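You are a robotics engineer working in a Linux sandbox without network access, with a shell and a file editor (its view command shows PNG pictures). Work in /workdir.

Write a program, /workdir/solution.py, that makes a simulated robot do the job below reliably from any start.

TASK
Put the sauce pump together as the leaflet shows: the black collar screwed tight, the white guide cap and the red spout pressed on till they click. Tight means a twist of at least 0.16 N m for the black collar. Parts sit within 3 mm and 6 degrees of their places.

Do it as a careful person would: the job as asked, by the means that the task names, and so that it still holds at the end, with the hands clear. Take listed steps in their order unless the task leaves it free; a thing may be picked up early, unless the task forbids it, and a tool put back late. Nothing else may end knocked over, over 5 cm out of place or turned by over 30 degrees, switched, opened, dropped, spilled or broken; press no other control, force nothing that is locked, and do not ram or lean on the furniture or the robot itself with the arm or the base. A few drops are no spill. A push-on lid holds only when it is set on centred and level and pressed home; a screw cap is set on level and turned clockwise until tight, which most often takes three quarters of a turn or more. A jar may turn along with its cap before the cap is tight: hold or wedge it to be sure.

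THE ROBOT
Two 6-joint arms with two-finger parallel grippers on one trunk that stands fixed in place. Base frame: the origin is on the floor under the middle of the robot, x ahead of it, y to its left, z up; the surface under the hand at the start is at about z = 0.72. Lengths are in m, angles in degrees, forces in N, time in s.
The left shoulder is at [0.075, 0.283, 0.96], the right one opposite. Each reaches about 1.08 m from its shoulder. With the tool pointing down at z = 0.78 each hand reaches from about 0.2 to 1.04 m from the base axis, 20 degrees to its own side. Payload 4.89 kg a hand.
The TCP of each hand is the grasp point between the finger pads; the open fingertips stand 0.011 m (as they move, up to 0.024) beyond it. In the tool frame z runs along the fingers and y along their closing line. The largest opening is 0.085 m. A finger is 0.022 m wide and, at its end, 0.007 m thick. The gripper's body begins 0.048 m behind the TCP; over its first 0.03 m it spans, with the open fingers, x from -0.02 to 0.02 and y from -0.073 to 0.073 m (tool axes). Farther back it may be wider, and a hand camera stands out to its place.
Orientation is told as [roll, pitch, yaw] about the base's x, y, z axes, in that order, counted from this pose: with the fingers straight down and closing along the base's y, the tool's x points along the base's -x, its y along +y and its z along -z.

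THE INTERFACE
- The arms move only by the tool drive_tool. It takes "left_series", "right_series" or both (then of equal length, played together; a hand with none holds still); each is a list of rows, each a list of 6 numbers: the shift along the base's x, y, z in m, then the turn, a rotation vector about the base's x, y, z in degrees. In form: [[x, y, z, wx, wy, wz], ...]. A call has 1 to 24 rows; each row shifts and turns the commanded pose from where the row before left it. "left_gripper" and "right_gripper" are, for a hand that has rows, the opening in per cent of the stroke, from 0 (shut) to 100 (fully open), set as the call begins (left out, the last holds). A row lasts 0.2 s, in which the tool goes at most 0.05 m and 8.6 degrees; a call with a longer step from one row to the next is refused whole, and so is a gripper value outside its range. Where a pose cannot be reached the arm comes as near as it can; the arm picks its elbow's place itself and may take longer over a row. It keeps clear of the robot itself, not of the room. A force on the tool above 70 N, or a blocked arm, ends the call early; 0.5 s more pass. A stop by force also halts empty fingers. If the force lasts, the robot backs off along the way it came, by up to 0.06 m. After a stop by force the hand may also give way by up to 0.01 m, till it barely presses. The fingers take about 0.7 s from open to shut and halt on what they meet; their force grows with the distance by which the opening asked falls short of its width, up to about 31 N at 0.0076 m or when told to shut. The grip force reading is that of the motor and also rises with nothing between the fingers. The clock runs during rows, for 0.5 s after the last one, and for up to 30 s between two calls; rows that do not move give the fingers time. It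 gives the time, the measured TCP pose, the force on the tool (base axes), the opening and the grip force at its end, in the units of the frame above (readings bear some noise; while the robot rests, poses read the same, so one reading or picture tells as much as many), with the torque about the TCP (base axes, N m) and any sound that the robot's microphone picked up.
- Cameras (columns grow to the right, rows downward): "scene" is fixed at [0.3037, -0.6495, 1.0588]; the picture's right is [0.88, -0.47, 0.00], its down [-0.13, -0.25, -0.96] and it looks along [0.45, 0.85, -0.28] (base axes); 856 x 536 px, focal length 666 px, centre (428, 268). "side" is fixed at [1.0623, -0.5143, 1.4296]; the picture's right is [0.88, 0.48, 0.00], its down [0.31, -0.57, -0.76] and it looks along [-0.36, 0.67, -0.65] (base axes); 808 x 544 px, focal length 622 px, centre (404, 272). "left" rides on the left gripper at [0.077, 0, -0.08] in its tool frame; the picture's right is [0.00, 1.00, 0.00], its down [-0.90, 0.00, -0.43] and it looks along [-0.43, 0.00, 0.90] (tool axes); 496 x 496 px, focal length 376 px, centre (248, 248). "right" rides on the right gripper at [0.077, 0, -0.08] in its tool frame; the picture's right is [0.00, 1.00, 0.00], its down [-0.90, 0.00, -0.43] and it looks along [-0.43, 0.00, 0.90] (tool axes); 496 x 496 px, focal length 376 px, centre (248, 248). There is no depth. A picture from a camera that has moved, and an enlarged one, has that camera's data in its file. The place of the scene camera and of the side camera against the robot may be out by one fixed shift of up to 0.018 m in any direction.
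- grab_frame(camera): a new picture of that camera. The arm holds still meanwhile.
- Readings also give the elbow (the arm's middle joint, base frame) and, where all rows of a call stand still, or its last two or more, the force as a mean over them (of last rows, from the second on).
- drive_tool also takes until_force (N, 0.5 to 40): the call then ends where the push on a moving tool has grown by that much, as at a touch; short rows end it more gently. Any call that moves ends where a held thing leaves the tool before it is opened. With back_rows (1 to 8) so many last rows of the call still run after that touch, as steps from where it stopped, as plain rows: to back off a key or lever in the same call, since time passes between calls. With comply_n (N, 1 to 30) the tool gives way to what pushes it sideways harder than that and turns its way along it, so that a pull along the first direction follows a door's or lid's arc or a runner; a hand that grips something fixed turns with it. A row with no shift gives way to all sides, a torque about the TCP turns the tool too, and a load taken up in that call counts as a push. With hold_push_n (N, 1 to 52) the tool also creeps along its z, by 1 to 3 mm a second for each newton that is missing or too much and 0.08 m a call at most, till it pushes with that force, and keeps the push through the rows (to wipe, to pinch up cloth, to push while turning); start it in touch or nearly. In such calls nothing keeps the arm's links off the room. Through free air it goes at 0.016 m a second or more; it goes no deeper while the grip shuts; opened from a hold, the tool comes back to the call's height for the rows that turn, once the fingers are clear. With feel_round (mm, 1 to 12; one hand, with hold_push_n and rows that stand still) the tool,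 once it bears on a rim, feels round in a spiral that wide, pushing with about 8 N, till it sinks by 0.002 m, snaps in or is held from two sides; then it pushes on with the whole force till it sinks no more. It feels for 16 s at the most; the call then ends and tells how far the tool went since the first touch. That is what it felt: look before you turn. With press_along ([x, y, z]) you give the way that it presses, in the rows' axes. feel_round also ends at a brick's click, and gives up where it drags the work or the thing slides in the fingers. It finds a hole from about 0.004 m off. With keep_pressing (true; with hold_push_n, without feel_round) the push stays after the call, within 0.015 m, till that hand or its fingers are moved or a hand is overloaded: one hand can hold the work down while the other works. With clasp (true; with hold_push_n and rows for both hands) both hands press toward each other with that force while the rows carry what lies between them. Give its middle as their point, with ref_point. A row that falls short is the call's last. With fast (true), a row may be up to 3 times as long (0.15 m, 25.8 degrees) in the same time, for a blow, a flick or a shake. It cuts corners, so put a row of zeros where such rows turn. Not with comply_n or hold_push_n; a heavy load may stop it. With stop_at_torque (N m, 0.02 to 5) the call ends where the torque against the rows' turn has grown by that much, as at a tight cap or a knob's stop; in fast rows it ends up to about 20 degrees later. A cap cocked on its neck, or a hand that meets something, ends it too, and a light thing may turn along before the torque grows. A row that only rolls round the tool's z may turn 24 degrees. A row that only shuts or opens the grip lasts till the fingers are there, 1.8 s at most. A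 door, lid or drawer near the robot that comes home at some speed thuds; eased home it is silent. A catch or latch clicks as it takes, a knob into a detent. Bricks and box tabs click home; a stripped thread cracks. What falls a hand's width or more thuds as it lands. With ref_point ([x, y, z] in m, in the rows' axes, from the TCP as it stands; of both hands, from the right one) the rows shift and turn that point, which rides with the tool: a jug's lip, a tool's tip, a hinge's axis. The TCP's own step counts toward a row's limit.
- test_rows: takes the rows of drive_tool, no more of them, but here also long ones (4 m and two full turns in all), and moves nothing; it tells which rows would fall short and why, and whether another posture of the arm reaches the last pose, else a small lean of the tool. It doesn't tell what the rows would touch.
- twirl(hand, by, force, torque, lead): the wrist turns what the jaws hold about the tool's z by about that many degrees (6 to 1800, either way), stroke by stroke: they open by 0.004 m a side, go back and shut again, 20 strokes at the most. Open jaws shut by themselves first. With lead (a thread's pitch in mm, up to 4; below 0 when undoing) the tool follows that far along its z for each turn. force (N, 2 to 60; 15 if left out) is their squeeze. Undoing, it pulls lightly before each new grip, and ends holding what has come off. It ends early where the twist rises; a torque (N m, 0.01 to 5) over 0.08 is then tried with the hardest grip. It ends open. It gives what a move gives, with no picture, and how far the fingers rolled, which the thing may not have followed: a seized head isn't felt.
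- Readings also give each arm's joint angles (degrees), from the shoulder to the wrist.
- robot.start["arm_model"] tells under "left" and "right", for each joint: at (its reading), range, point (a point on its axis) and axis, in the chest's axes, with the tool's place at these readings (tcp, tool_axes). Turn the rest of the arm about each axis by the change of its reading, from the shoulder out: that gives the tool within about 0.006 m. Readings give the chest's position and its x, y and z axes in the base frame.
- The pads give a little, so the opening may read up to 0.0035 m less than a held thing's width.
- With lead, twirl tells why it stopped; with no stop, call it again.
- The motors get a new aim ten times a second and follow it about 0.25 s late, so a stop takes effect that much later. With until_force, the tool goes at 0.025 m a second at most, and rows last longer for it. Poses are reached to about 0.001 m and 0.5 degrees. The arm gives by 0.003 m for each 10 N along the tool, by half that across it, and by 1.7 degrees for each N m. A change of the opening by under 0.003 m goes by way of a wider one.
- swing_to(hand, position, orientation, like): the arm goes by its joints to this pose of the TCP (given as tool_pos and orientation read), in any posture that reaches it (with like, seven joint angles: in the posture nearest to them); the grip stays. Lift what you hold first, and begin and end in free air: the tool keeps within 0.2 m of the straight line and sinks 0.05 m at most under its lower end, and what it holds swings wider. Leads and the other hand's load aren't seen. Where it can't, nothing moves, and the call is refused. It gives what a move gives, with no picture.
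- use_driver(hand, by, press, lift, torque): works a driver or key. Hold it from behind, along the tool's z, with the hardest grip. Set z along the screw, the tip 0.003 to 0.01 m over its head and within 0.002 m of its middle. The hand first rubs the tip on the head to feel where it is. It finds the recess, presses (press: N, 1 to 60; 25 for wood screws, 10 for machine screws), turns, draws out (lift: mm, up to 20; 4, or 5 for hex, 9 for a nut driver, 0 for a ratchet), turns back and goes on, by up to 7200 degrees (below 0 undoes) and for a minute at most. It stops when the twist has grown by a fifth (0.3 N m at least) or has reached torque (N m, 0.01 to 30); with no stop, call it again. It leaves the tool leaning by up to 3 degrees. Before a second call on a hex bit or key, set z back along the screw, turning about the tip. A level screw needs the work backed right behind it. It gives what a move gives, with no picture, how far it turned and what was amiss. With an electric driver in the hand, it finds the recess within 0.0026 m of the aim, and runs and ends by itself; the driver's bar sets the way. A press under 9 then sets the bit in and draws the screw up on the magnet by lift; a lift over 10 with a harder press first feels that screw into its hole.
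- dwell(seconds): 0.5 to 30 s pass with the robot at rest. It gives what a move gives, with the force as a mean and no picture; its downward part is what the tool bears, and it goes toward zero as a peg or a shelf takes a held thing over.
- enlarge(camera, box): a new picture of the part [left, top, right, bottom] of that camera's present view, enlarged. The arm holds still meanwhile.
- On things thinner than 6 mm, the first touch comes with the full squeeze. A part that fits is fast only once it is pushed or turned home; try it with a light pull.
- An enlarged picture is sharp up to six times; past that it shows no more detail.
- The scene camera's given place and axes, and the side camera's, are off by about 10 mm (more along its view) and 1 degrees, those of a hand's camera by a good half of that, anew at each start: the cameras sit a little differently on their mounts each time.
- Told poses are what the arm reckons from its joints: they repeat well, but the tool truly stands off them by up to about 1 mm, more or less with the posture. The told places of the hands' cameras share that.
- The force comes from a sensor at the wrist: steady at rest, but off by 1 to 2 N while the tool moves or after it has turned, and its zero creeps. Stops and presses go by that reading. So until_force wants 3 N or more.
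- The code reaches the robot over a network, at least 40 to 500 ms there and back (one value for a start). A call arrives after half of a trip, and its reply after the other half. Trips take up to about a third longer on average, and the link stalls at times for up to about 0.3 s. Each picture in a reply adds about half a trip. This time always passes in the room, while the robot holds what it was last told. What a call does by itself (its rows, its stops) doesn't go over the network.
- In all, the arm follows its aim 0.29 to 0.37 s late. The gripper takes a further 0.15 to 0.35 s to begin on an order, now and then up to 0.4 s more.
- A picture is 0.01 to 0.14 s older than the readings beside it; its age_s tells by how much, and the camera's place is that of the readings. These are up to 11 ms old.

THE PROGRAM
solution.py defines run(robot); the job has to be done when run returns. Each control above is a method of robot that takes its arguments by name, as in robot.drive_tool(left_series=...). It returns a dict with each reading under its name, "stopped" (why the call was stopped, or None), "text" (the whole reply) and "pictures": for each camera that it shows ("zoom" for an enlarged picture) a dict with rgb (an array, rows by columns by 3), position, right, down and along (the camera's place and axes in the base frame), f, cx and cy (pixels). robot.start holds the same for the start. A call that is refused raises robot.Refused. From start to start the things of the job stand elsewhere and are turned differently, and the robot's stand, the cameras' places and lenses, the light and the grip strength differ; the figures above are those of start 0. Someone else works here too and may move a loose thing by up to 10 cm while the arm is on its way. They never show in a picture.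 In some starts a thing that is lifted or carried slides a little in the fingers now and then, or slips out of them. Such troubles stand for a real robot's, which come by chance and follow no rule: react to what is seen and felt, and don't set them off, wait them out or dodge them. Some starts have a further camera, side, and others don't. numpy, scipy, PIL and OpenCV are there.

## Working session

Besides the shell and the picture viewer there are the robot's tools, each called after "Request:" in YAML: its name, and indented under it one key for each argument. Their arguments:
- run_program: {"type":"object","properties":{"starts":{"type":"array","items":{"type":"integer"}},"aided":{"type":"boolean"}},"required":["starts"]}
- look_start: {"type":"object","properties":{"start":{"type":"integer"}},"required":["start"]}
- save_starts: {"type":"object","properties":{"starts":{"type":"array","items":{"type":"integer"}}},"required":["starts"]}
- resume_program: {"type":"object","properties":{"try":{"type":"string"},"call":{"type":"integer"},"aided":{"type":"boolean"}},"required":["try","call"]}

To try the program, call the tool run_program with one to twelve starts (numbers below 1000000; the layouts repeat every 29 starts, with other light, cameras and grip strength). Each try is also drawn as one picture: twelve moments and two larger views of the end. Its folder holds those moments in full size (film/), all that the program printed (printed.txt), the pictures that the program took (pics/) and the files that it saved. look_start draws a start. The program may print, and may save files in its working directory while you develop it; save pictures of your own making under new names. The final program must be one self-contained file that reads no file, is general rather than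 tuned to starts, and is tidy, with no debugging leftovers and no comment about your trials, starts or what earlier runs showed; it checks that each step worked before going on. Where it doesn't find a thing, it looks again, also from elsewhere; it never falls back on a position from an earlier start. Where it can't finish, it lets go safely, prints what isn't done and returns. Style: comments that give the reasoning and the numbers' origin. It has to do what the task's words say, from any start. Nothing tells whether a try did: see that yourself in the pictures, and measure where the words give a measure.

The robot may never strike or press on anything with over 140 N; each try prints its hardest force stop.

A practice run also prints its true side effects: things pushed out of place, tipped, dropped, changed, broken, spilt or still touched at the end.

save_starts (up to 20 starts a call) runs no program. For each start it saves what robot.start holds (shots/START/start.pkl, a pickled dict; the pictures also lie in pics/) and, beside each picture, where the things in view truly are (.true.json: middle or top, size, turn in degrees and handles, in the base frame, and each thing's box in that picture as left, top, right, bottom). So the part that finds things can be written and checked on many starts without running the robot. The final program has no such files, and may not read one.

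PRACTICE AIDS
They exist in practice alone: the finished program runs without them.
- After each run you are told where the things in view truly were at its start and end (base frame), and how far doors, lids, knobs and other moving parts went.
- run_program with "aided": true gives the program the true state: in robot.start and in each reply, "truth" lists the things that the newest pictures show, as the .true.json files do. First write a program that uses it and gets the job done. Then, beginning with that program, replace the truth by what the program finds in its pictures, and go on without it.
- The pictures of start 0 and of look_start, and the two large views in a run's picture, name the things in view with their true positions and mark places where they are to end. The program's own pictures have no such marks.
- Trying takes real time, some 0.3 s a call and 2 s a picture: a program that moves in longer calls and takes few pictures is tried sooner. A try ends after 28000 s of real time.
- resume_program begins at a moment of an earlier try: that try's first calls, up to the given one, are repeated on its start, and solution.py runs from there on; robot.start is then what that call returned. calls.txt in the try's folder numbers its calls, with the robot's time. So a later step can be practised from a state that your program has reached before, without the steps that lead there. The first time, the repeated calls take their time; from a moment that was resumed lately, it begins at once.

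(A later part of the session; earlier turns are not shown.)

```bash
cd /workdir; cat src/f_plan.py; cat src/d_parts.py
```

```text
# ---------------------------------------------------------------- planning

TRUNK = (Shape([Box((-0.3, -0.3, 0), (0.17, 0.3, 1.05))]), np.eye(4))
OVER_PARTS = TABLE + 0.15       # the tallest loose part, the barrel on a board, reaches 0.134
ROOM = 0.015                    # how far the arm keeps from things in passing
HOVER = 0.06                    # how far back from a part the hand stands to look at it
TURNS = np.arange(0, 360, 15)


def clearance(balls, things):
    """The least gap between each set of balls (... by n by 4) and the table or the things, (shape, pose) each."""
    centres, radii = balls[..., :3], balls[..., 3]
    gaps = centres[..., 2] - TABLE - radii
    for shape, pose in things:
        near = np.linalg.norm(centres - apply(pose, shape.middle), axis=-1) - radii < shape.extent + 0.03
        if near.any():
            gaps[near] = np.minimum(gaps[near], shape.distance(apply(inverse(pose), centres[near])) - radii[near])
    return gaps.min(-1)


def gap(shape, pose, other, other_pose):
    """The gap between two things, taken from the corners of each to the other."""
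    relative = inverse(pose) @ other_pose
    return min(shape.distance(apply(relative, other.corners)).min(),
               other.distance(apply(inverse(relative), shape.corners)).min())


def load_balls(name, held):
    """A held part as balls in the tool frame."""
    shape = SHAPES[name]
    step = max(0.006, shape.extent / 8)
    points = shape.middle + lattice(step, *np.ptp(shape.corners, axis=0) / 2)
    points = np.vstack([points[shape.distance(points) < step / 2], shape.corners])
    return np.c_[apply(held, points), np.zeros(len(points))]


def route(arm, goal, things, opening):
    """Poses from where the arm is to the goal: up, across by its joints, and down, clear of the things."""
    kinematics = arm.kinematics
    hand = hand_balls(max(opening, arm.opening), min(opening, arm.opening))
    if arm.load:
        hand = np.vstack([hand, load_balls(arm.load, arm.held)])

    def lowest(poses):
        balls = placed(poses, hand)
        return (balls[..., 2] - balls[..., 3]).min(-1)

    def gaps_along(stations):
        """The clearance every 12 mm of the way; none at all if the arm cannot go it."""
        poses = np.array(stations[:1] + [pose for a, b in zip(stations, stations[1:]) for pose in straight(a, b, 0.012)])
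        joints = kinematics.solve(poses)
        if kinematics.margin(joints[1:]).min() < 0 or np.abs(np.diff(joints, axis=0)).max() > 30:
            return np.array([0, -np.inf])
        return clearance(arm.balls(poses, np.nan_to_num(joints), hand), things)

    def raised(pose, level):
        """The end of the roomiest way up to this level: it slants near tall things and at the end of the reach."""
        rise, best = max(0.001, level - lowest(pose)), (np.inf, None)
        for slant, angle in [(0, 0)] + [(slant, angle) for slant in (0.2, 0.5, 1) for angle in range(0, 360, 45)]:
            if best[0] > slant / 5:
                end = shifted(pose, rise * (UP + slant * heading(angle)))
                gaps = gaps_along([pose, end])
                cost = slant / 5 + np.sum((np.maximum(ROOM - gaps[1:], 0) / ROOM) ** 2)
                if gaps.min() > min(gaps[0] - 0.0015, 0.003) and gaps[-1] > ROOM and cost < best[0]:
                    best = cost, end
        return best[1]

    gaps = gaps_along([arm.pose, goal])
    if np.linalg.norm(difference(arm.pose, goal)[:3]) < 0.15 and gaps.min() > min(gaps[0] - 0.002, gaps[-1] - 0.002, ROOM):
        return straight(arm.pose, goal)
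    for level in OVER_PARTS + np.arange(0, 0.3, 0.03):
        a, b = raised(arm.pose, level), raised(goal, level)
        if a is not None and b is not None:
            fine = kinematics.forward(np.linspace(*kinematics.solve([a, b]), 200))
            rows = np.array([difference(p, q) for p, q in zip(fine, fine[1:])])
            used = np.cumsum(np.maximum(np.linalg.norm(rows[:, :3], axis=1) / 0.04, np.linalg.norm(rows[:, 3:], axis=1) / 7.2))
            across = [a] + list(fine[1:-1][np.diff(np.floor(used)) > 0]) + [b]
            if lowest(fine).min() > OVER_PARTS - 0.01 and gaps_along(across).min() > ROOM:
                stations = [arm.pose] + across + [goal]
                return [pose for p, q in zip(stations, stations[1:]) for pose in straight(p, q)]
    raise NoWay(f"the {arm.hand} arm has no free way")


def holds(name, tilt):
    """The ways to hold a part that is tipped by so many degrees, best first.

    Each is a cost, whether it serves for fitting, and the part's pose in the tool frame."""
    step, lying, found = STEPS[name], 45 < tilt < 135, []
    flips = (0, 180) if lying else (180 * (tilt > 90),)
    for flip, height, lean in itertools.product(flips, step.grips, (0, -15, 15, -30, 30, -45, 45, -60, 60, -90, 90)):
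        for depth in (0.014, 0.01, 0.0075, 0.0055, 0.004) + (0.0025,) * (abs(lean) >= 30):
            # A leaning hand reaches a low part only with the lower corner of its pads.
            aside = min(0, depth - 0.011) * (abs(lean) < 90) if lying else 1.5 * max(0, 0.0075 - depth)
            contact = frame(turn([0, 1, 0], lean + flip) @ TOOL_DOWN, (np.sign(lean) * aside, 0, fingertip(step.width) - depth))
            fits = height == step.grips[0] and abs(lean) <= step.lean and not flip
            found.append((abs(lean) / 15 + 150 * (0.014 - depth), fits, contact @ frame(origin=-UP * height)))
    return sorted(found, key=lambda hold: hold[0])


def back_off(tool, way):
    return tool @ frame(origin=(0, 0, -way))


def spun(pose, degrees):
    """The pose turned about its own z by each of these angles."""
    return np.array([pose @ frame(turn(UP, angle)) for angle in degrees])


def rate(arm, tools, shifts, hand, things, reserve=1.0):
    """The cost of each tool pose, infinite if it cannot be had, and its joints.

    shifts (n by k by 3) lead from the poses to others on the way there, which have to be free too.
    The reserve is for what may yet turn out differently."""
    poses = np.repeat(tools[:, None], shifts.shape[1] + 1, 1)
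    poses[:, 1:, :3, 3] += shifts
    joints = arm.kinematics.solve(poses).reshape(len(tools), -1, 6)
    margin = arm.kinematics.margin(joints.reshape(-1, 6)).reshape(len(tools), -1).min(1)
    costs, able = np.full(len(tools), np.inf), margin > 3 * reserve
    if able.any():
        balls = arm.balls(poses[able].reshape(-1, 4, 4), joints[able].reshape(-1, 6), hand)
        gaps = clearance(balls, things).reshape(able.sum(), -1)
        # The fingertips may end just over the surface; on the way there, 6 mm all round is ample.
        crowding = 600 * np.maximum(0.006 - gaps[:, 1:].min(1), 0)
        costs[able] = np.where(gaps.min(1) > 0.0012 * reserve, crowding + np.maximum(20 - margin[able], 0) / 10, np.inf)
    return costs, np.nan_to_num(joints[:, 0])


def grips_well(name, tools, pose, hand):
    """At which tool poses the hand meets nothing on a part that is wider than the place where the pads grip it."""
    width = STEPS[name].width
    pad = np.c_[lattice(0.0022, 0.011, 0, 0.018) + (0, width / 2 + 0.002, fingertip(width) - 0.018), np.zeros(187)]
    return clearance(placed(tools, np.vstack([hand, pad, pad * (1, -1, 1, 1)])), [(SHAPES[name], pose)]) > 0.0008


def approach(tools):
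    """The shifts from tool poses back along the fingers, and a little up."""
    shifts = -tools[:, None, :3, 2] * np.array([0.004, 0.015, 0.035, HOVER, 0])[:, None]
    shifts[:, -1] = UP * 0.02
    return shifts


def rate_picks(arm, name, tools, pose, spare, things):
    """Rates tool poses for gripping a part, coming along the fingers with them this much wider than it."""
    hand = hand_balls(STEPS[name].width + spare, STEPS[name].width)
    costs, joints = rate(arm, tools, approach(tools), hand, things)
    if np.isfinite(costs).any():
        costs[~grips_well(name, tools, pose, hand)] = np.inf
    return costs, joints


def takings(name, held):
    """Where, in the tool frame of the hand that holds a part, the other one can take it so as to stand it up."""
    width, giver, found = STEPS[name].width, frame(origin=2 * UP), []       # anywhere well over the table
    hand, in_the_way = hand_balls(width + 0.016, width), [(Shape(hand_solids(width, giver)), np.eye(4))]
    for cost, _, hold in holds(name, 0):
        if cost < 3.6 and len(found) < 6:
            tools = spun(giver @ held, TURNS + (0 if STEPS[name].period else bearing(held[0, :3]))) @ inverse(hold)
            gaps = np.min([clearance(placed(back_off(tools, way), hand), in_the_way) for way in (0, 0.015, 0.035)], 0)
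            gaps *= grips_well(name, tools, giver @ held, hand)
            # The two arms may disagree by 2 mm.
            found += [inverse(giver) @ tools[k] for k in np.argsort(-gaps)[:2] if gaps[k] > 0.004]
    return found


def rate_places(arm, name, tools, rise, things, reserve=1.0):
    """Rates tool poses for letting go of a part, coming straight down from this far above."""
    width = STEPS[name].width
    shifts = np.tile(np.outer([0.004, 0.02, rise / 2, rise], UP), (len(tools), 1, 1))
    return rate(arm, tools, shifts, hand_balls(width + 0.01, width), things, reserve)


def effort(a, b):
    """The cost of going from one set of joints to another."""
    return np.abs(a - b).max(-1) / 240


# ---------------------------------------------------------------- the things
# All sizes were measured on enlarged pictures. A thing's origin is the middle of its foot, z is up
# as it is fitted, and x points from the pot's axis to the cup's seat and along the spout.

def washer(radius, height, hole, chamfer, depth):
    return Shape([Tube(radius, 0, height - depth, hole), Tube(radius, 0, height, chamfer)],
                 [(radius, height), (chamfer, height), (hole, height - depth), (radius, 0), (chamfer, 0)],
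                 rods=[(UP * 0, UP * height, radius)])


def board(half_x, half_y, pegs):
    """A green board with pegs, (x, y, radius, bore, height) each."""
    return Shape([Box((-half_x, -half_y, 0), (half_x, half_y, 0.008))]
                 + [Tube(radius, 0, height, bore, frame(origin=(x, y, 0))) for x, y, radius, bore, height in pegs],
                 [(r, height, (x, y)) for x, y, radius, bore, height in pegs for r in (radius, bore) if r],
                 rectangle(-half_x, half_x, -half_y, half_y, 0.008))


def leaflet():
    """A sheet that leans back by 30 degrees on a stand; its origin is the middle of its front edge."""
    slope = frame(turn([1, 0, 0], 60))
    return Shape([Box((-0.2105, 0, -0.003), (0.2105, 0.305, 0), slope), Box((-0.2105, 0.01, 0), (0.2105, 0.193, 0.002)),
                  Box((-0.2105, 0.15, 0), (0.2105, 0.18, 0.24))],
                 lines=[apply(slope, line) for line in rectangle(-0.2105, 0.2105, 0.001, 0.305, 0)])


TABLE = 0.72
PLATE = 0.008       # the thickness of the boards and of the pot's foot plate
SEAT = 0.1095       # how far the cup's seat lies from the pot's axis
SHAPES = {
    "leaflet": leaflet(),
    "parts board": board(0.1095, 0.1497, [(0.0656, -0.1065, 0.009, 0.006, 0.0123), (0, 0.1054, 0.0172, 0.0132, 0.018),
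                                          (-0.065, 0.1053, 0.0083, 0, 0.028)]),
    "lid board": board(0.0997, 0.1497, [(0.0447, 0.0808, 0.0207, 0.0168, 0.0327)]),
    "pot": Shape([Box((-0.06, s * 0.057, 0), (0.06, s * 0.06, 0.105)) for s in (-1, 1)]
                 + [Box((s * 0.057, -0.06, 0), (s * 0.06, 0.06, 0.105)) for s in (-1, 1)]
                 + [Box((-0.068, -0.072, 0), (0.148, 0.072, 0.008)), Box((-0.066, -0.07, 0), (0.146, 0.07, 0.0095)),
                    Tube(0.031, 0, 0.017, 0.0275, frame(origin=(SEAT, 0, 0)))],
                 [(0.031, 0.017, (SEAT, 0)), (0.0275, 0.017, (SEAT, 0))],
                 rectangle(-0.06, 0.06, -0.06, 0.06, 0.105) + rectangle(-0.057, 0.057, -0.057, 0.057, 0.105)
                 + rectangle(-0.068, 0.148, -0.072, 0.072, 0.008)
                 + [((x, y, 0.01), (x, y, 0.105)) for x in (-0.06, 0.06) for y in (-0.06, 0.06)]),
    "lid": Shape([Box((-0.062, -0.062, 0.0086), (0.062, 0.062, 0.0106)), Box((-0.056, -0.056, 0), (0.056, 0.056, 0.009)),
                  Tube(0.021, 0.01, 0.0267, 0.0166), Tube(0.021, 0.01, 0.029, 0.0178)],
                 [(0.021, 0.029), (0.0178, 0.029), (0.0166, 0.0267), (0.021, 0.0106)],
                 rectangle(-0.062, 0.062, -0.062, 0.062, 0.0106), [(UP * 0.0106, UP * 0.029, 0.021)]),
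    "barrel": Shape([Tube(0.016, 0.0045, 0.125, 0.0129), Tube(0.016, 0.0045, 0.126, 0.0136), Tube(0.012, 0, 0.006),
                     Tube(0.0205, 0.102, 0.105, 0.015)],
                    [(0.016, 0.126), (0.0136, 0.126), (0.0129, 0.125), (0.0205, 0.105), (0.0205, 0.102),
                     (0.016, 0.0045), (0.016, 0.105)],
                    rods=[(UP * 0.0045, UP * 0.102, 0.016), (UP * 0.105, UP * 0.126, 0.016)]),
    "collar": Shape([Tube(0.0262, 0, 0.017, 0.0165), Tube(0.0262, 0, 0.018, 0.0175)],
                    [(0.0261, 0.018), (0.0175, 0.018), (0.0165, 0.017), (0.0264, 0.0005), (0.0175, 0)],
                    rods=[(UP * 0, UP * 0.018, 0.0264)]),
    "ball": Ball(0.008),
    "spring": Shape([Tube(0.0117, 0.0015, 0.0817, 0.0097), Tube(0.0108, 0, 0.002, 0.0106), Tube(0.0108, 0.08, 0.0835, 0.0106)],
                    [(0.0117, 0.0014), (0.0117, 0.0819), (0.0096, 0.0815)], rods=[(UP * 0.0014, UP * 0.0819, 0.0116)]),
    "piston": Shape([Tube(0.0125, 0.002, 0.014), Tube(0.005, 0, 0.0705), Tube(0.0033, 0, 0.082)],
                    [(0.0125, 0.014), (0.0125, 0.002), (0.005, 0.014), (0.005, 0.0705), (0.0023, 0.083)],
                    rods=[(UP * 0.002, UP * 0.014, 0.0125), (UP * 0.014, UP * 0.0705, 0.005),
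                          (UP * 0.0705, UP * 0.082, 0.0033)]),
    "cap": washer(0.0195, 0.013, 0.0054, 0.007, 0.0016),
    "ring": washer(0.012, 0.014, 0.0055, 0.0065, 0.001),
    "cup": Shape([Tube(0.0255, 0.0015, 0.03, 0.0224), Tube(0.024, 0, 0.003)],
                 [(0.02543, 0.03), (0.02234, 0.03), (0.0254, 0.0015), (0.0224, 0.003)],
                 rods=[(UP * 0.0015, UP * 0.03, 0.0255)]),
    "spout": Shape([Tube(0.019, 0, 0.0224), Tube(0.015, 0, 0.0266), Box((0.02, -0.0035, 0.012), (0.112, 0.0035, 0.0185)),
                    Tube(0.004, 0, 0.015, at=frame(origin=(0.112, 0, 0)))],
                   [(0.019, 0.0224), (0.019, 0), (0.015, 0.0266)],
                   rods=[(UP * 0, UP * 0.0224, 0.0189), (np.array([0.02, 0, 0.0155]), np.array([0.108, 0, 0.0147]), 0.0048)]),
}
# What shows of the ball and of the spring when one looks down the barrel, and what share of it has
# to: midway between what the bore gives with the part and without.
SUNK = {"ball": (Shape([Tube(0.001, 0, 0.016)], [(0.008, 0.008)]), 0.5),
        "spring": (Shape([Tube(0.001, 0, 0.083)], [(radius, 0.082) for radius in (0.0119, 0.0108, 0.0098)]), 0.24)}
# The drum smoker with its handle and chimney, and 3 cm to spare, from the table's near right corner.
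SMOKER = Shape([Tube(radius, 0, height, at=frame(origin=(-0.14, 1.35, 0))) for radius, height in ((0.33, 0.92), (0.27, 1.02))])
PLATES = [SHAPES[name] for name in ("parts board", "lid board", "pot")]


class Step(NamedTuple):
    """How a part is held and where it goes. Heights are those of its foot over the pot's."""
    width: float        # between the fingers
    grips: tuple        # heights on the part at which to grip it; only the first serves for fitting it
    period: int         # degrees after which it looks the same again, 0 if it is round
    lean: int           # how far the hand may lean against its axis while fitting it
    mate: str           # what it has to line up with
    entry: float        # where it first meets the pump
    home: float         # where it belongs
    drop: float = 0     # how far it has to fall there, because the fingers cannot follow it into the barrel
    across: float = 0   # how far from the pot's axis it belongs


ROD_TIP = 0.2
STEPS = {
    "lid": Step(0.042, (0.0226,), 90, 45, "pot", 0.105, 0.0964),
    "barrel": Step(0.032, (0.117, 0.07, 0.05), 0, 15, "lid", 0.1254, 0.0235),
    "collar": Step(0.053, (0.0095,), 0, 0, "barrel", 0.1495, 0.115),
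    "ball": Step(0.016, (0.008,), 0, 30, "barrel", 0.1495, 0.03, drop=0.119),
    "spring": Step(0.0235, (0.065, 0.04), 0, 15, "barrel", 0.1495, 0.0315, drop=0.071),
    "piston": Step(0.010, (0.062, 0.035), 0, 15, "barrel", 0.1495, 0.1167),
    "cap": Step(0.039, (0.0075,), 0, 15, "barrel", ROD_TIP, 0.142),
    "ring": Step(0.024, (0.0075,), 0, 15, "cap", ROD_TIP, 0.155),
    "cup": Step(0.051, (0.021,), 0, 45, "pot", 0.017, 0.01, across=SEAT),
    "spout": Step(0.038, (0.012, 0.003), 360, 15, "cap", ROD_TIP, 0.1875),
}
# How else a part can come to rest, as follows from its shape: by how many degrees it is tipped, and
# toward which of its sides. The spring and the ring are the same either way up.
TIPPED = {"barrel": [(87.4, 0)], "collar": [(90, 0), (180, 0)], "spring": [(90, 0)], "piston": [(90, 0), (97.6, 0)],
          "cap": [(90, 0), (180, 0)], "ring": [(90, 0)], "cup": [(90, 0), (180, 0)],
          "spout": [(90, 82), (90, -82), (176, 0)]}
TWO_SIDED = ("collar", "cap", "cup", "spout")
CLICKING = ("cap", "spout")
THREAD_START, THREAD_PITCH = 0.1236, 3      # the collar's height when it is set on, and mm to the turn
THREAD_TURN = 1030                          # degrees from there until it is tight
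TIGHT = 0.25                                # N m: half as much again as the 0.16 asked for


def resting(name, axes):
    """The pose of a part with these axes that rests on the level z = 0, with the middle of its axis over the origin."""
    middle = axes @ (SHAPES[name].middle * UP)
    return frame(axes, (-middle[0], -middle[1], -(SHAPES[name].corners @ axes[2]).min()))


def rests(name):
    """The poses in which a part can rest, upright first."""
    return [resting(name, turn([0, 1, 0], tilt) @ turn(UP, -side)) for tilt, side in [(0, 0)] + TIPPED.get(name, [])]
```

```bash
cd /workdir; cat src/e_arm.py; cat tmp/t40.py
```

```text
# ---------------------------------------------------------------- one arm

class Trouble(Exception):
    """Something did not go as it should; the step is begun again after a new look."""


class NoWay(Trouble):
    """An arm cannot get to a pose; nothing has moved."""


class Unseen(Trouble):
    """A picture does not show a thing where it should be."""


def fingertip(opening):
    """How far the fingertips stand beyond the TCP: they swing on 57.5 mm links, from 11 mm to 24 mm."""
    return np.sqrt(0.0575 ** 2 - (opening / 2 - 0.0057) ** 2) - 0.0327


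def fingers(opening):
    """The fingers as they stand in the hand camera's way: (shape, pose in the tool frame) each."""
    w, tip = opening / 2, fingertip(opening)
    finger = Shape([Box((-x, w + y0, tip - z0), (x, w + y1, tip - z1))
                    for x, y0, y1, z0, z1 in ((0.0095, 0.002, 0.006, 0.0015, 0.04), (0.008, 0.005, 0.013, 0.012, 0.04),
                                              (0.012, 0.003, 0.032, 0.035, 0.08))])
    return [(finger, frame(turn(UP, angle))) for angle in (0, 180)]


def hand_balls(opening, closing=None):
    """The hand as balls (x, y, z, radius) in the tool frame, with what it sweeps in closing."""
    closing = opening if closing is None else closing
    w, tip = opening / 2, fingertip(closing)
    half = [(x, y, tip - back, 0) for x in (-0.011, -0.004, 0.004, 0.011)
            for y in (closing / 2 + 0.002, w + 0.007) for back in (0, 0.006, 0.013, 0.022, 0.034)]
    half += [(x, w + 0.002, tip, 0) for x in (-0.011, 0, 0.011)]
    for s in (-1, 1):
        half += [(s * 0.003, w + 0.008, tip - 0.018, 0.005), (s * 0.002, w + 0.009, tip - 0.03, 0.007),
                 (s * 0.01, w + 0.008, tip - 0.045, 0.008), (s * 0.004, w + 0.024, tip - 0.051, 0.01),
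                 (s * 0.006, 0.051 + 0.2 * w, -0.07, 0.014)]
    half += [(0, 0.015, -0.068, 0.02), (0, 0.035, -0.08, 0.02), (0, 0.052 + 0.2 * w, -0.084, 0.012)]
    half += [(-0.044, 0.009, back, 0.02) for back in (-0.094, -0.114)]      # a box opposite the camera
    body = [(0, 0, -0.115, 0.043), (0, 0, -0.15, 0.045), (0, 0, -0.19, 0.05), (0, 0, -0.24, 0.06),
            (0.05, 0, -0.115, 0.025), (0.08, 0, -0.09, 0.027)]
    return np.vstack([half, np.multiply(half, (1, -1, 1, 1)), body])


def hand_solids(opening, tool):
    """The same hand as solids, with room for its fingers to open a little."""
    w, tip = opening / 2, fingertip(opening)
    return ([Box((-0.011, s * w, tip), (0.011, s * (w + 0.012), tip - 0.04), tool) for s in (-1, 1)]
            + [Box((-0.018, -w - 0.038, tip - 0.037), (0.018, w + 0.038, -0.1), tool),
               Box((-0.021, -0.073, -0.048), (0.021, 0.073, -0.1), tool),
               Box((-0.065, -0.03, -0.062), (0.108, 0.03, -0.14), tool), Tube(0.06, -0.26, -0.075, at=tool)])


def placed(poses, balls):
    """Balls given in the tool frame, at each of these tool poses."""
    centres = balls[:, :3] @ np.swapaxes(poses[..., :3, :3], -1, -2) + poses[..., None, :3, 3]
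    return np.concatenate([centres, np.broadcast_to(balls[:, 3:], centres.shape[:-1] + (1,))], -1)


def between(a, b, share):
    return stepped(a, difference(a, b) * share)


def straight(a, b, step=0.045):
    """Poses from a (left out) to b, a row apart: at most this step and 8 degrees."""
    row = difference(a, b)
    count = int(np.ceil(max(np.linalg.norm(row[:3]) / step, np.linalg.norm(row[3:]) / 8, 0.1)))
    return [between(a, b, share) for share in np.arange(1, count + 1) / count]


class Arm:
    def __init__(self, robot, hand):
        self.robot, self.hand = robot, hand
        self.kinematics = Kinematics(robot.start, hand)
        self.mount, self.mount_share = MOUNT, 0.0
        self.told = []          # how far from MOUNT each picture has told the camera to be
        self.load = None        # the name of the part in the fingers
        self.held = None        # and its pose in the tool frame
        self.heard = ""         # the sounds since this was last cleared
        self.note(robot.start)
        self.aim = self.pose    # the commanded pose

    def note(self, reply):
        def read(key):
            return np.array(reply[f"{self.hand}_{key}"])

        axes = Rotation.from_euler("xyz", read("orientation"), degrees=True).as_matrix() @ TOOL_DOWN
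        self.pose = frame(axes, read("tool_pos"))
        self.joints = read("joint angles")[Kinematics.JOINTS]
        self.opening, self.force, self.torque = float(read("opening")), read("ft_force"), read("torque")
        self.heard += str(reply.get("heard") or "")
        return reply

    def call(self, control, **arguments):
        try:
            return self.note(getattr(self.robot, control)(**arguments))
        except self.robot.Refused as refusal:
            self.aim = self.pose
            raise Trouble(f"{control} was refused: {refusal}") from refusal

    def follow(self, poses, opening=None, **options):
        """Goes through poses a row apart. Tells whether a stop that the options ask for came; other stops are trouble."""
        if opening is not None:
            options[f"{self.hand}_gripper"] = float(np.clip(opening / 0.085, 0, 1) * 100)
        for first in range(0, len(poses), 24):
            way = [self.aim] + poses[first:first + 24]
            options[f"{self.hand}_series"] = [difference(a, b).tolist() for a, b in zip(way, way[1:])]
            stopped = self.call("drive_tool", **options)["stopped"]
            # Rows count from the commanded pose, about which the joints stick and slip by half a
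            # millimetre. Taking over only a fifth of each miss keeps that scatter out of the next move.
            miss = difference(way[-1], self.pose)
            lost = stopped or np.linalg.norm(miss[:3]) > 0.002 or np.linalg.norm(miss[3:]) > 0.5
            self.aim = self.pose if lost else between(way[-1], self.pose, 0.2)
            if self.load and (self.opening < STEPS[self.load].width - 0.005 or "left the tool" in str(stopped)):
                name, self.load = self.load, None
                raise Trouble(f"the {name} slipped out of the fingers")
            if stopped and "as was asked" in stopped:
                return True
            if stopped:
                raise Trouble(f"the {self.hand} hand stopped: {stopped}")
        return False

    def move(self, goal, step=0.045, **options):
        return self.follow(straight(self.aim, goal, step), **options)

    def lift(self, way, step=0.015):
        self.move(shifted(self.aim, UP * way), step)

    def touch(self, goal, force=5, step=0.005, opening=None):
        """Goes slowly to the goal, and tells whether it met something on the way."""
        return self.move(goal, step, until_force=force, opening=opening)

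    def open_to(self, opening):
        self.follow([self.aim], opening)

    def release(self, opening):
        self.load = None
        self.open_to(opening)

    def twirl(self, degrees):
        """Screws the held collar; tells how far the fingers rolled and whether it got tight. It ends open."""
        self.load = None
        reply = self.call("twirl", hand=self.hand, by=degrees, force=25, torque=TIGHT, lead=THREAD_PITCH)
        self.aim = self.pose
        return abs(reply.get("fingers rolled", 0)), "torque asked for" in (reply["stopped"] or "")

    def preview(self, tool):
        """The camera as it would stand with the tool at this pose."""
        load = [(SHAPES[self.load], self.held)] if self.load else []
        return Camera(tool, self.mount, fingers(self.opening) + load)

    def view(self, picture, blockers):
        # A picture's own place is taken when the arm has settled, so it is better than the last reading.
        self.told.append(difference(MOUNT, inverse(self.pose) @ told_pose(picture)))
        return View(picture, self.mount, blockers, stepped(MOUNT, np.median(self.told, 0)))

    def look(self, around=None, margin=0.012):
        """A view of the hand's camera: all of it, or enlarged around some points."""
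        blockers = fingers(self.opening)
        if around is None:
            blockers += [(SHAPES[self.load], self.held)] if self.load else []
            return self.view(self.robot.grab_frame(camera=self.hand)["pictures"][self.hand], blockers)
        p = apply(inverse(self.pose @ self.mount), around)
        depth = np.maximum(p[:, 2:], 0.03)
        uv = np.clip(PICTURE / 2 + FOCAL * p[:, :2] / depth, 0, PICTURE)
        # An enlarged picture is sharp down to a sixth of the whole.
        side = int(np.clip(np.ptp(uv, axis=0).max() + 2 * FOCAL * margin / depth.mean(), PICTURE / 6 + 1, PICTURE))
        left, top = (int(x) for x in np.clip((uv.max(0) + uv.min(0) - side) / 2, 0, PICTURE - side))
        reply = self.robot.enlarge(camera=self.hand, box=[left, top, left + side, top + side])
        return self.view(reply["pictures"]["zoom"], blockers)

    def calibrate(self):
        """Finds the camera's true place on the hand from the wide open fingers; keeps the surest result."""
        half = PICTURE // 2
        replies = [self.robot.enlarge(camera=self.hand, box=[left, half, left + half, PICTURE]) for left in (0, half)]
        mount, share = measure_mount([self.view(reply["pictures"]["zoom"], ()) for reply in replies])
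        if share > self.mount_share:
            self.mount, self.mount_share = mount, share

    def facing(self, position, lean=0, roll=0):
        """The tool pose at this position that leans away from the shoulder, with the camera rolled from that side."""
        outward = turn(UP, bearing(np.array(position) - self.kinematics.base))
        return frame(outward @ turn([0, 1, 0], -lean) @ turn(UP, roll) @ TOOL_DOWN, position)

    def joint_points(self, joints):
        """Where the shoulder, the elbow and the wrist's joints are (n by 5 by 3)."""
        moved = self.kinematics.link_poses(joints)[:, 1:]
        return np.einsum("njab,jb->nja", moved[..., :3, :3], self.kinematics.points[1:]) + moved[..., :3, 3]

    def balls(self, poses, joints, hand):
        """The hand's balls at these tool poses, with more for the wrist and the forearm."""
        p = self.joint_points(joints)
        centres = np.stack([p[:, 2], p[:, 3], 0.25 * p[:, 1] + 0.75 * p[:, 2], 0.5 * p[:, 1] + 0.5 * p[:, 2]], 1)
        return np.concatenate([placed(poses, hand), np.dstack([centres, np.full(centres.shape[:2], 0.065)])], 1)

    def body(self, pose):
        """The arm and its load with the tool at this pose, for the other arm to keep clear of: (shape, pose) each."""
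        p = self.joint_points(self.kinematics.solve(pose))[0]
        links = [Tube(0.08, -0.03, np.linalg.norm(b - a) + 0.03, at=frame(align(UP, b - a), a)) for a, b in zip(p, p[1:])]
        load = [(SHAPES[self.load], pose @ self.held)] if self.load else []
        return [(Shape(links + hand_solids(self.opening, pose)), np.eye(4))] + load
import sys
A=sys.argv[1:];sys.argv=sys.argv[:1]
exec(open('tmp/tp.py').read())
import copy
s=int(A[0]);job=fake(s);job.fixtures=[TRUNK,*job.search.room(job.poses['leaflet'])];P=dict(job.poses);rng=np.random.default_rng(s)
for n in A[1:] or TIPPED:
  for rest in rests(n)[1:]:
    job.poses=dict(P);job.out=[];job.cur=n;job.mishaps[n]=[];job.origins={}
    for arm in job.arms: arm.load=None;arm.follow([arm.facing(PARK[arm.hand])],.085)
    tops=height_map(job.things(n));free=(ndimage.distance_transform_edt(tops==0)*CELL>SHAPES[n].extent+.02)&(ndimage.distance_transform_edt(job.table)*CELL>.06)
    c=CELLS[free];c=c[np.linalg.norm(c-P['pot'][:2,3],axis=1)<.35];c=c[rng.integers(len(c))]
    job.poses[n]=frame(turn(UP,rng.uniform(0,360)),np.r_[c,TABLE])@rest;t=time.time()
    try: job.fetch(n);r='ok'
    except Trouble as e: r='FAIL %s'%e
    print(s,n,round(angle_between(rest[:3,2],UP)),c,''.join(job.out),r,'%.0fs'%(time.time()-t),flush=True)
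```

```bash
cd /workdir; cat tmp/tp.py; cat src/g_scene.py
```

```text
exec(open('tmp/dev.py').read())
class R: pass
def fake(s):
    r=R();r.start=pickle.load(open(f'/workdir/shots/{s}/start.pkl','rb'))
    job=Job(r);D=load(s);V=views(D,s,'survey')[:9];job.search=Search([V[0::2],V[1::2]]);job.table=job.search.table
    job.poses=pickle.load(open(f'data/p{s}.pkl','rb'));job.out=[]
    for n,tr in D['truth'].items():
        if NAMES.get(n)=='ball': job.poses['ball']=frame(origin=np.array(tr['centre'])-UP*.008)
        elif NAMES.get(n) in SHAPES and tr['tilt']==0: job.poses[NAMES[n]]=truth_pose(tr)
        elif NAMES.get(n) in SHAPES and tr['tilt']<45:
            n=NAMES[n];best=None;c=np.array(tr['centre'])
            for a in range(0,360,15):
                Rm=turn(heading(a),tr['tilt'])@turn(UP,tr['yaw']-(90 if n=='spout' else 0));p=frame(Rm,c-Rm@SHAPES[n].middle)
                g=clearance(np.c_[apply(p,SHAPES[n].corners),np.zeros(len(SHAPES[n].corners))],[(SHAPES[b],job.poses[b]) for b in('parts board','lid board','pot')])
                if best is None or g>best[0]: best=(g,p)
            job.poses[n]=best[1]
    for arm in job.arms:
        def follow(poses,opening=None,arm=arm,**k):
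            arm.aim=arm.pose=(poses or [arm.pose])[-1];arm.heard+='snap';arm.joints=arm.kinematics.solve(arm.pose)[0];arm.opening=opening or arm.opening;job.rows+=len(poses)
            if not np.isfinite(arm.joints).all(): job.out.append('UNREACHABLE');arm.joints=arm.kinematics.home
            return False
        def open_to(o,arm=arm): arm.opening=o if arm.opening<o else o+.008
        def look(*a,arm=arm):
            v=R();v.eye=apply(arm.pose,MOUNT[:3,3]);return v
        arm.follow,arm.open_to,arm.look=follow,open_to,look
        arm.twirl=lambda d,arm=arm:(d,True)
    job.fit=lambda name,pose,views,*a:(pose.copy(),1 if views else 0);job.rows=0
    def pick(name,plan,pick=job.pick):
        job.out.append('%s%s%.0f/%.0f '%('' if name==job.cur else name+'>',plan.arm.hand[0],angle_between(-plan.tool[:3,2],job.poses[name][:3,2]),plan.cost));pick(name,plan)
    job.pick=pick
    def set_down(arm,f=job.set_down):
        n=arm.load;f(arm);p=job.poses[n];job.poses[n]=shifted(p,UP*(level_under(p[None,:3,3],job.things())[0]-apply(p,SHAPES[n].corners)[:,2].min()))
    job.set_down=set_down
    def hand_over(arm,f=job.hand_over):
        t=time.time()
        try: f(arm);job.out.append('HO(%.0fs) '%(time.time()-t))
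        except NoWay: job.out.append('noHO(%.0fs) '%(time.time()-t));raise
    job.hand_over=hand_over;job.evidence=lambda *a:0
    return job
if __name__=='__main__':
  for s in map(int,sys.argv[1:]):
    job=fake(s);t=time.time()
    P,job.poses=job.poses,{}
    for arm in job.arms:
        for o in OUTLOOKS[arm.hand]:
            try: job.travel(arm,arm.facing(*o))
            except Trouble as e: job.out.append(f'outlook {o} {e}')
    job.poses=P;job.fixtures=[TRUNK,*job.search.room(P['leaflet'])];job.check=lambda n:(job.go_to_lookout(n),True)[1]
    if hasattr(job,'draw_pot_near'):
        job.drag=lambda arm,tool,shift:(job.out.append('DRAG%s '%(shift[:2]*1e3).round()),job.poses.__setitem__('pot',shifted(job.poses['pot'],shift)))
        job.draw_pot_near()
    for n in STEPS:
        job.out.append(n[:4]+':');job.cur=n;st=STEPS[n]
        try:
            job.fit_part(n);continue
        except Trouble as e:
            job.out.append('FAIL(%s)'%e);pose=job.place(n,st.home)
            for arm in job.arms: arm.load=None;arm.follow([arm.facing(PARK[arm.hand])])
        job.poses[n]=shifted(pose,-UP*(job.height(pose)-st.home));job.fitted.append(n)
    print(s,''.join(job.out),job.rows,'%.0fs'%(time.time()-t),flush=True)


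# ---------------------------------------------------------------- finding things

CELL = 0.004
CELLS = np.stack(np.meshgrid(np.arange(0.2, 1.3, CELL), np.arange(-0.55, 0.8, CELL), indexing="ij"), -1)


def coloured(name, *colours):
    return [(colour, solid) for colour, solid in zip(colours, SHAPES[name].solids) if colour]


# Which colour shows where on each thing, in the order of the search: large and gaudy things come
# first, and what has been found is left out of the pictures in which the rest is sought.
COLOURS = {
    "leaflet": coloured("leaflet", "print") + coloured("leaflet", "grey"),
    "parts board": coloured("parts board", "green"),
    "lid board": coloured("lid board", "green"),
    "pot": [("grey", Box((-0.058, -0.058, 0.1), (0.058, 0.058, 0.105))),
            ("dark", Box((0.07, -0.07, 0.004), (0.146, 0.07, 0.008)))],
    "lid": coloured("lid", "grey"),
    "spout": coloured("spout", "red", None, "red"),
    "cup": coloured("cup", "red"),
    "ring": coloured("ring", "yellow"),
    "piston": coloured("piston", "blue", "grey") + coloured("piston", "blue"),
    "barrel": coloured("barrel", "pale"),
    "collar": coloured("collar", "dark"),
    "cap": coloured("cap", "pale"),
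    "spring": coloured("spring", "grey"),
    "ball": coloured("ball", "grey"),
}


def paint(chart, points, value):
    """Fills the outline of these points, as seen from above, on a chart of the table."""
    cells = np.round((points[:, :2] - CELLS[0, 0]) / CELL).astype(np.int32)
    cv2.fillConvexPoly(chart, cv2.convexHull(np.ascontiguousarray(cells[:, ::-1])), value)


def height_map(things):
    """A chart of how high the things reach over the table."""
    tops = np.zeros(CELLS.shape[:2], np.float32)
    solids = [apply(pose, solid.corners()) for shape, pose in things for solid in shape.solids]
    for corners in sorted(solids, key=lambda corners: corners[:, 2].max()):
        paint(tops, corners, float(corners[:, 2].max() - TABLE))
    return tops


def colour_maps(views):
    """For the views of one camera: how much each pixel has of each colour, from 0 to 255."""
    def ramp(x, none, full):
        return np.clip((x - none) / (full - none), 0, 1)

    logs = np.log(np.array([cv2.GaussianBlur(view.rgb, (0, 0), 0.8) for view in views], np.float32) + 8)
    logs[..., ::2] -= logs[..., 1:2]
    # The green of the boards takes out the camera's cast and gain. The limits lie midway between
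    # the log ratios of red and of blue to green that the things have under neutral light.
    board_green = np.array([-0.35, 0, -0.16], np.float32)
    greens = logs[(logs[..., 0] < -0.2) & (logs[..., 2] < 0)]
    logs -= np.median(greens, 0) - board_green if len(greens) > 1000 else [0, np.median(logs[..., 1]), 0]
    maps = []
    for red, light, blue in np.moveaxis(logs, -1, 1):
        grey = ramp(np.hypot(red - 0.01, blue + 0.02), 0.2, 0.1)
        lines = cv2.blur(ramp(np.abs(cv2.Laplacian(light, -1)), 0.03, 0.1), (25, 25))
        shares = dict(print=ramp(lines, 0.02, 0.1) * cv2.blur(grey, (7, 7)), grey=grey, dark=grey * ramp(light, -0.15, -0.45), pale=grey * ramp(light, -0.45, -0.15),
                      red=ramp(red, 0.35, 0.55), yellow=ramp(-blue, 0.45, 0.6) * ramp(red, 0.5, 0.4),
                      blue=ramp(blue - red, 0.35, 0.5), green=ramp(np.hypot(red + 0.35, blue + 0.16), 0.22, 0.12),
                      wood=ramp(np.hypot(red - 0.16, blue + 0.3), 0.17, 0.1))
        maps.append({colour: (255 * share).astype(np.uint8) for colour, share in shares.items()})
    return maps


def postures(name, upset):
    """The ways in which a thing can rest, each with the turns that make it look different."""
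    if name not in STEPS:
        return [(frame(turn(UP, angle)), np.arange(0, 180, 5)) for angle in (0, 180)]
    return [(pose, np.arange(0, 360 if abs(pose[2, 2]) < 0.5 else STEPS[name].period or 1, 10))
            for pose in rests(name)[:None if upset else 1]]


def freedom_of(name):
    """How far off a first estimate of a loose part may be. It may lean on a board's edge."""
    tilt = 0 if name == "ball" else 9
    return [0.01, 0.01, 0.004, tilt, tilt, 5 if STEPS[name].period else 0]


def template(name, pose):
    """Points in a thing, which should show its colours, and beside it, which should not: (colour, weight, points)."""
    shape, random, found = SHAPES[name], np.random.default_rng(0), []
    for colour, solid in COLOURS[name]:
        corners = solid.corners()
        cloud = random.uniform(corners.min(0), corners.max(0), (20000, 3))
        inside = apply(pose, cloud[solid.distance(cloud) < 0.001][:3000])
        beside = inside + random.uniform(-1, 1, inside.shape) * [1, 1, 0] * (0.012 + shape.extent / 10)
        beside = beside[~shape.hides(apply(inverse(pose), beside - UP), apply(inverse(pose), pose[:3, 3] + 99 * UP), 0.003)]
        found += [(colour, sign / len(COLOURS[name]), points) for sign, points in ((1, inside), (-1.5 if name == "ball" else -1, beside))]
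    return found


class Search:
    """Finds things in views from above: their colours suggest places, their edges decide between them."""

    LAYER = 0.006

    def __init__(self, cameras):
        self.views = [view for views in cameras for view in views]
        self.colours = [maps for views in cameras if views for maps in colour_maps(views)]
        self.free = [np.full(view.rgb.shape[:2], 255, np.uint8) for view in self.views]
        self.known, self.charts = [], {}
        for view, free in zip(self.views, self.free):
            for shape, pose in view.blockers:
                self.cover(view, free, shape, pose, 14)
        # The table is the outline of the largest stretch of wood and boards.
        top = ndimage.binary_opening(self.chart("wood", 0) + self.chart("green", 0) > 45, iterations=2)
        labels = ndimage.label(ndimage.binary_dilation(top, iterations=4))[0] * top
        self.table = np.zeros(top.shape, np.uint8)
        if top.any():
            paint(self.table, CELLS[labels == np.argmax(np.bincount(labels[top]))], 1)

    @staticmethod
    def cover(view, free, shape, pose, border):
        for solid in shape.solids:
            hull = cv2.convexHull(np.clip(view.project(apply(pose, solid.corners())), -1e4, 1e4).astype(np.int32))
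            cv2.fillConvexPoly(free, hull, 0)
            cv2.polylines(free, [hull], True, 0, border)

    def know(self, things):
        """Leaves these things out of the search from now on; only on the boards can others stand."""
        for shape, pose in things[len(self.known):]:
            if shape not in (SHAPES["parts board"], SHAPES["lid board"]):
                self.charts = {}
                for view, free in zip(self.views, self.free):
                    self.cover(view, free, shape, pose, 4)
        self.known = things

    def share(self, colour, sample):
        """The share of the views that see a colour at some places; sample(view, image) looks those up."""
        seen, free = (sum(sample(view, image).astype(np.float32) for view, image in zip(self.views, images))
                      for images in ([maps[colour] & free for maps, free in zip(self.colours, self.free)], self.free))
        return seen / (free + 80)       # a place that hardly any view sees counts for little

    def chart(self, colour, layer):
        """That share in per cent, for each cell at this height over the table."""
        def from_above(view, image):
            lens = np.array([[view.f, 0, view.centre[0] - 0.5], [0, view.f, view.centre[1] - 0.5], [0, 0, 1]])
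            return cv2.warpPerspective(image, lens @ inverse(view.pose)[:3] @ plane, CELLS.shape[1::-1],
                                       flags=cv2.INTER_NEAREST | cv2.WARP_INVERSE_MAP)

        if (colour, layer) not in self.charts:
            plane = np.array([[0, CELL, CELLS[0, 0, 0]], [CELL, 0, CELLS[0, 0, 1]],
                              [0, 0, TABLE + layer * self.LAYER], [0, 0, 1]])
            self.charts[colour, layer] = (100 * self.share(colour, from_above)).astype(np.int16)
        return self.charts[colour, layer]

    def room(self, leaflet):
        """The wall behind the leaflet and the smoker at the table's left end: a shape and its pose each."""
        points = CELLS[self.table > 0]
        along = cv2.minAreaRect(points.astype(np.float32))[2]
        back = turn(UP, along + 90 * round((bearing(leaflet[:3, 1]) - along) / 90))
        way = max((points @ back[:2, 0]).max(), (apply(leaflet, SHAPES["leaflet"].corners) @ back[:, 0]).max())
        corner = back @ np.r_[(points @ back[:2, :2]).min(0), 0]
        return [(Shape([Box((way, -2, 0), (way + 1, 2, 3))]), frame(back)), (SMOKER, frame(back, corner))]

    def votes(self, patches, pose):
        """For each cell, how well the colours suit a template that is shifted there from this pose."""
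        score = np.zeros(CELLS.shape[:2], np.float32)
        for colour, weight, points in patches:
            total, points = np.zeros(score.shape, np.int16), points[:int(70 * abs(weight))]
            for i, j, layer in np.round(apply(pose, points) / [CELL, CELL, self.LAYER]).astype(int):
                chart = self.chart(colour, layer)[max(i, 0):i if i < 0 else None, max(j, 0):j if j < 0 else None]
                total[max(-i, 0):max(-i, 0) + chart.shape[0], max(-j, 0):max(-j, 0) + chart.shape[1]] += chart
            score += total * np.float32(weight / len(points) / 100)
        return score

    def suggest(self, name, posture, turns, count):
        """The poses in this posture that the colours speak for most, and how much."""
        shape, patches, scores, poses = SHAPES[name], template(name, posture), [], []
        tops = height_map([(thing, pose) for thing, pose in self.known if thing.middle[2] < 0.02])
        for angle in turns:
            turned = frame(turn(UP, angle), UP * 0.004 * (name in STEPS))      # on the table or on a board
            score = self.votes(patches, turned) * self.table * (name in STEPS or tops == 0)
            for _ in range(count if len(turns) == 1 else 2):
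                i, j = np.unravel_index(np.argmax(score), score.shape)
                scores.append(float(score[i, j]))
                level = (min(tops[i, j], 0.012) - 0.004) * (name in STEPS)
                poses.append(shifted(turned @ posture, np.r_[CELLS[i, j], TABLE + level]))
                cv2.circle(score, (int(j), int(i)), int(shape.extent / CELL), 0, -1)
        marks = shape.middle + np.array([UP, [name not in STEPS or STEPS[name].period == 360, 0, 0]]) * shape.extent / 2
        places = np.array([apply(pose, marks).ravel() for pose in poses])
        return [(scores[k], poses[k]) for k in best_apart(scores, places, shape.extent, count)]

    def suits(self, name, pose):
        """From 0 to 1: how well the colours suit a thing at this pose."""
        return sum(weight * self.share(colour, lambda view, image: look_up(image, view.project(points))).mean()
                   for colour, weight, points in template(name, pose))

    def find(self, name, earlier, doubts, upset):
        """The pose that a thing most likely has, or None.

        Each doubt is a place where a close look failed; upset tells whether the thing may have fallen over."""
        shape, fits = SHAPES[name], []
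        freedom = freedom_of(name) if name in STEPS else [0.02, 0.02, 0, 0, 0, 5]

        def fit(pose):
            worth = [view.sees(apply(pose, shape.corners), self.known).mean() * view.scale(pose[:3, 3]) for view in self.views]
            views = [self.views[k] for k in np.argsort(worth)[-6:] if worth[k]]
            for found, share in fit_widely(shape, pose, views, freedom, 0.006 + shape.extent / 10, self.known, 2):
                colour = self.suits(name, found)
                doubt = sum(np.linalg.norm(apply(found, shape.middle) - place) < 0.02 for place in doubts)
                if share > 0.28 and colour > 0.12:
                    fits.append((share + colour - 0.2 * doubt, found))

        if earlier is not None:
            fit(earlier)
            # No wrong fit of a part scores over 0.9, and none of a large thing over 1.2.
            if fits and max(score for score, _ in fits) > (1.0 if name in STEPS else 1.25):
                return max(fits, key=lambda found: found[0])[1]
        count = 10 if name == "ball" else 4 if name in STEPS else 2     # any grey speck may be the ball
        hints = [hint for posture, turns in postures(name, upset) for hint in self.suggest(name, posture, turns, count)]
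        for score, pose in hints:
            if name == "ball" or score > max(score for score, _ in hints) - 0.2 - 0.1 * len(doubts):
                fit(pose)
        if fits and name not in STEPS:      # a large thing may lie farther from its hint than one fit reaches
            fit(max(fits, key=lambda found: found[0])[1])
        return max(fits, key=lambda found: found[0])[1] if fits else None
```

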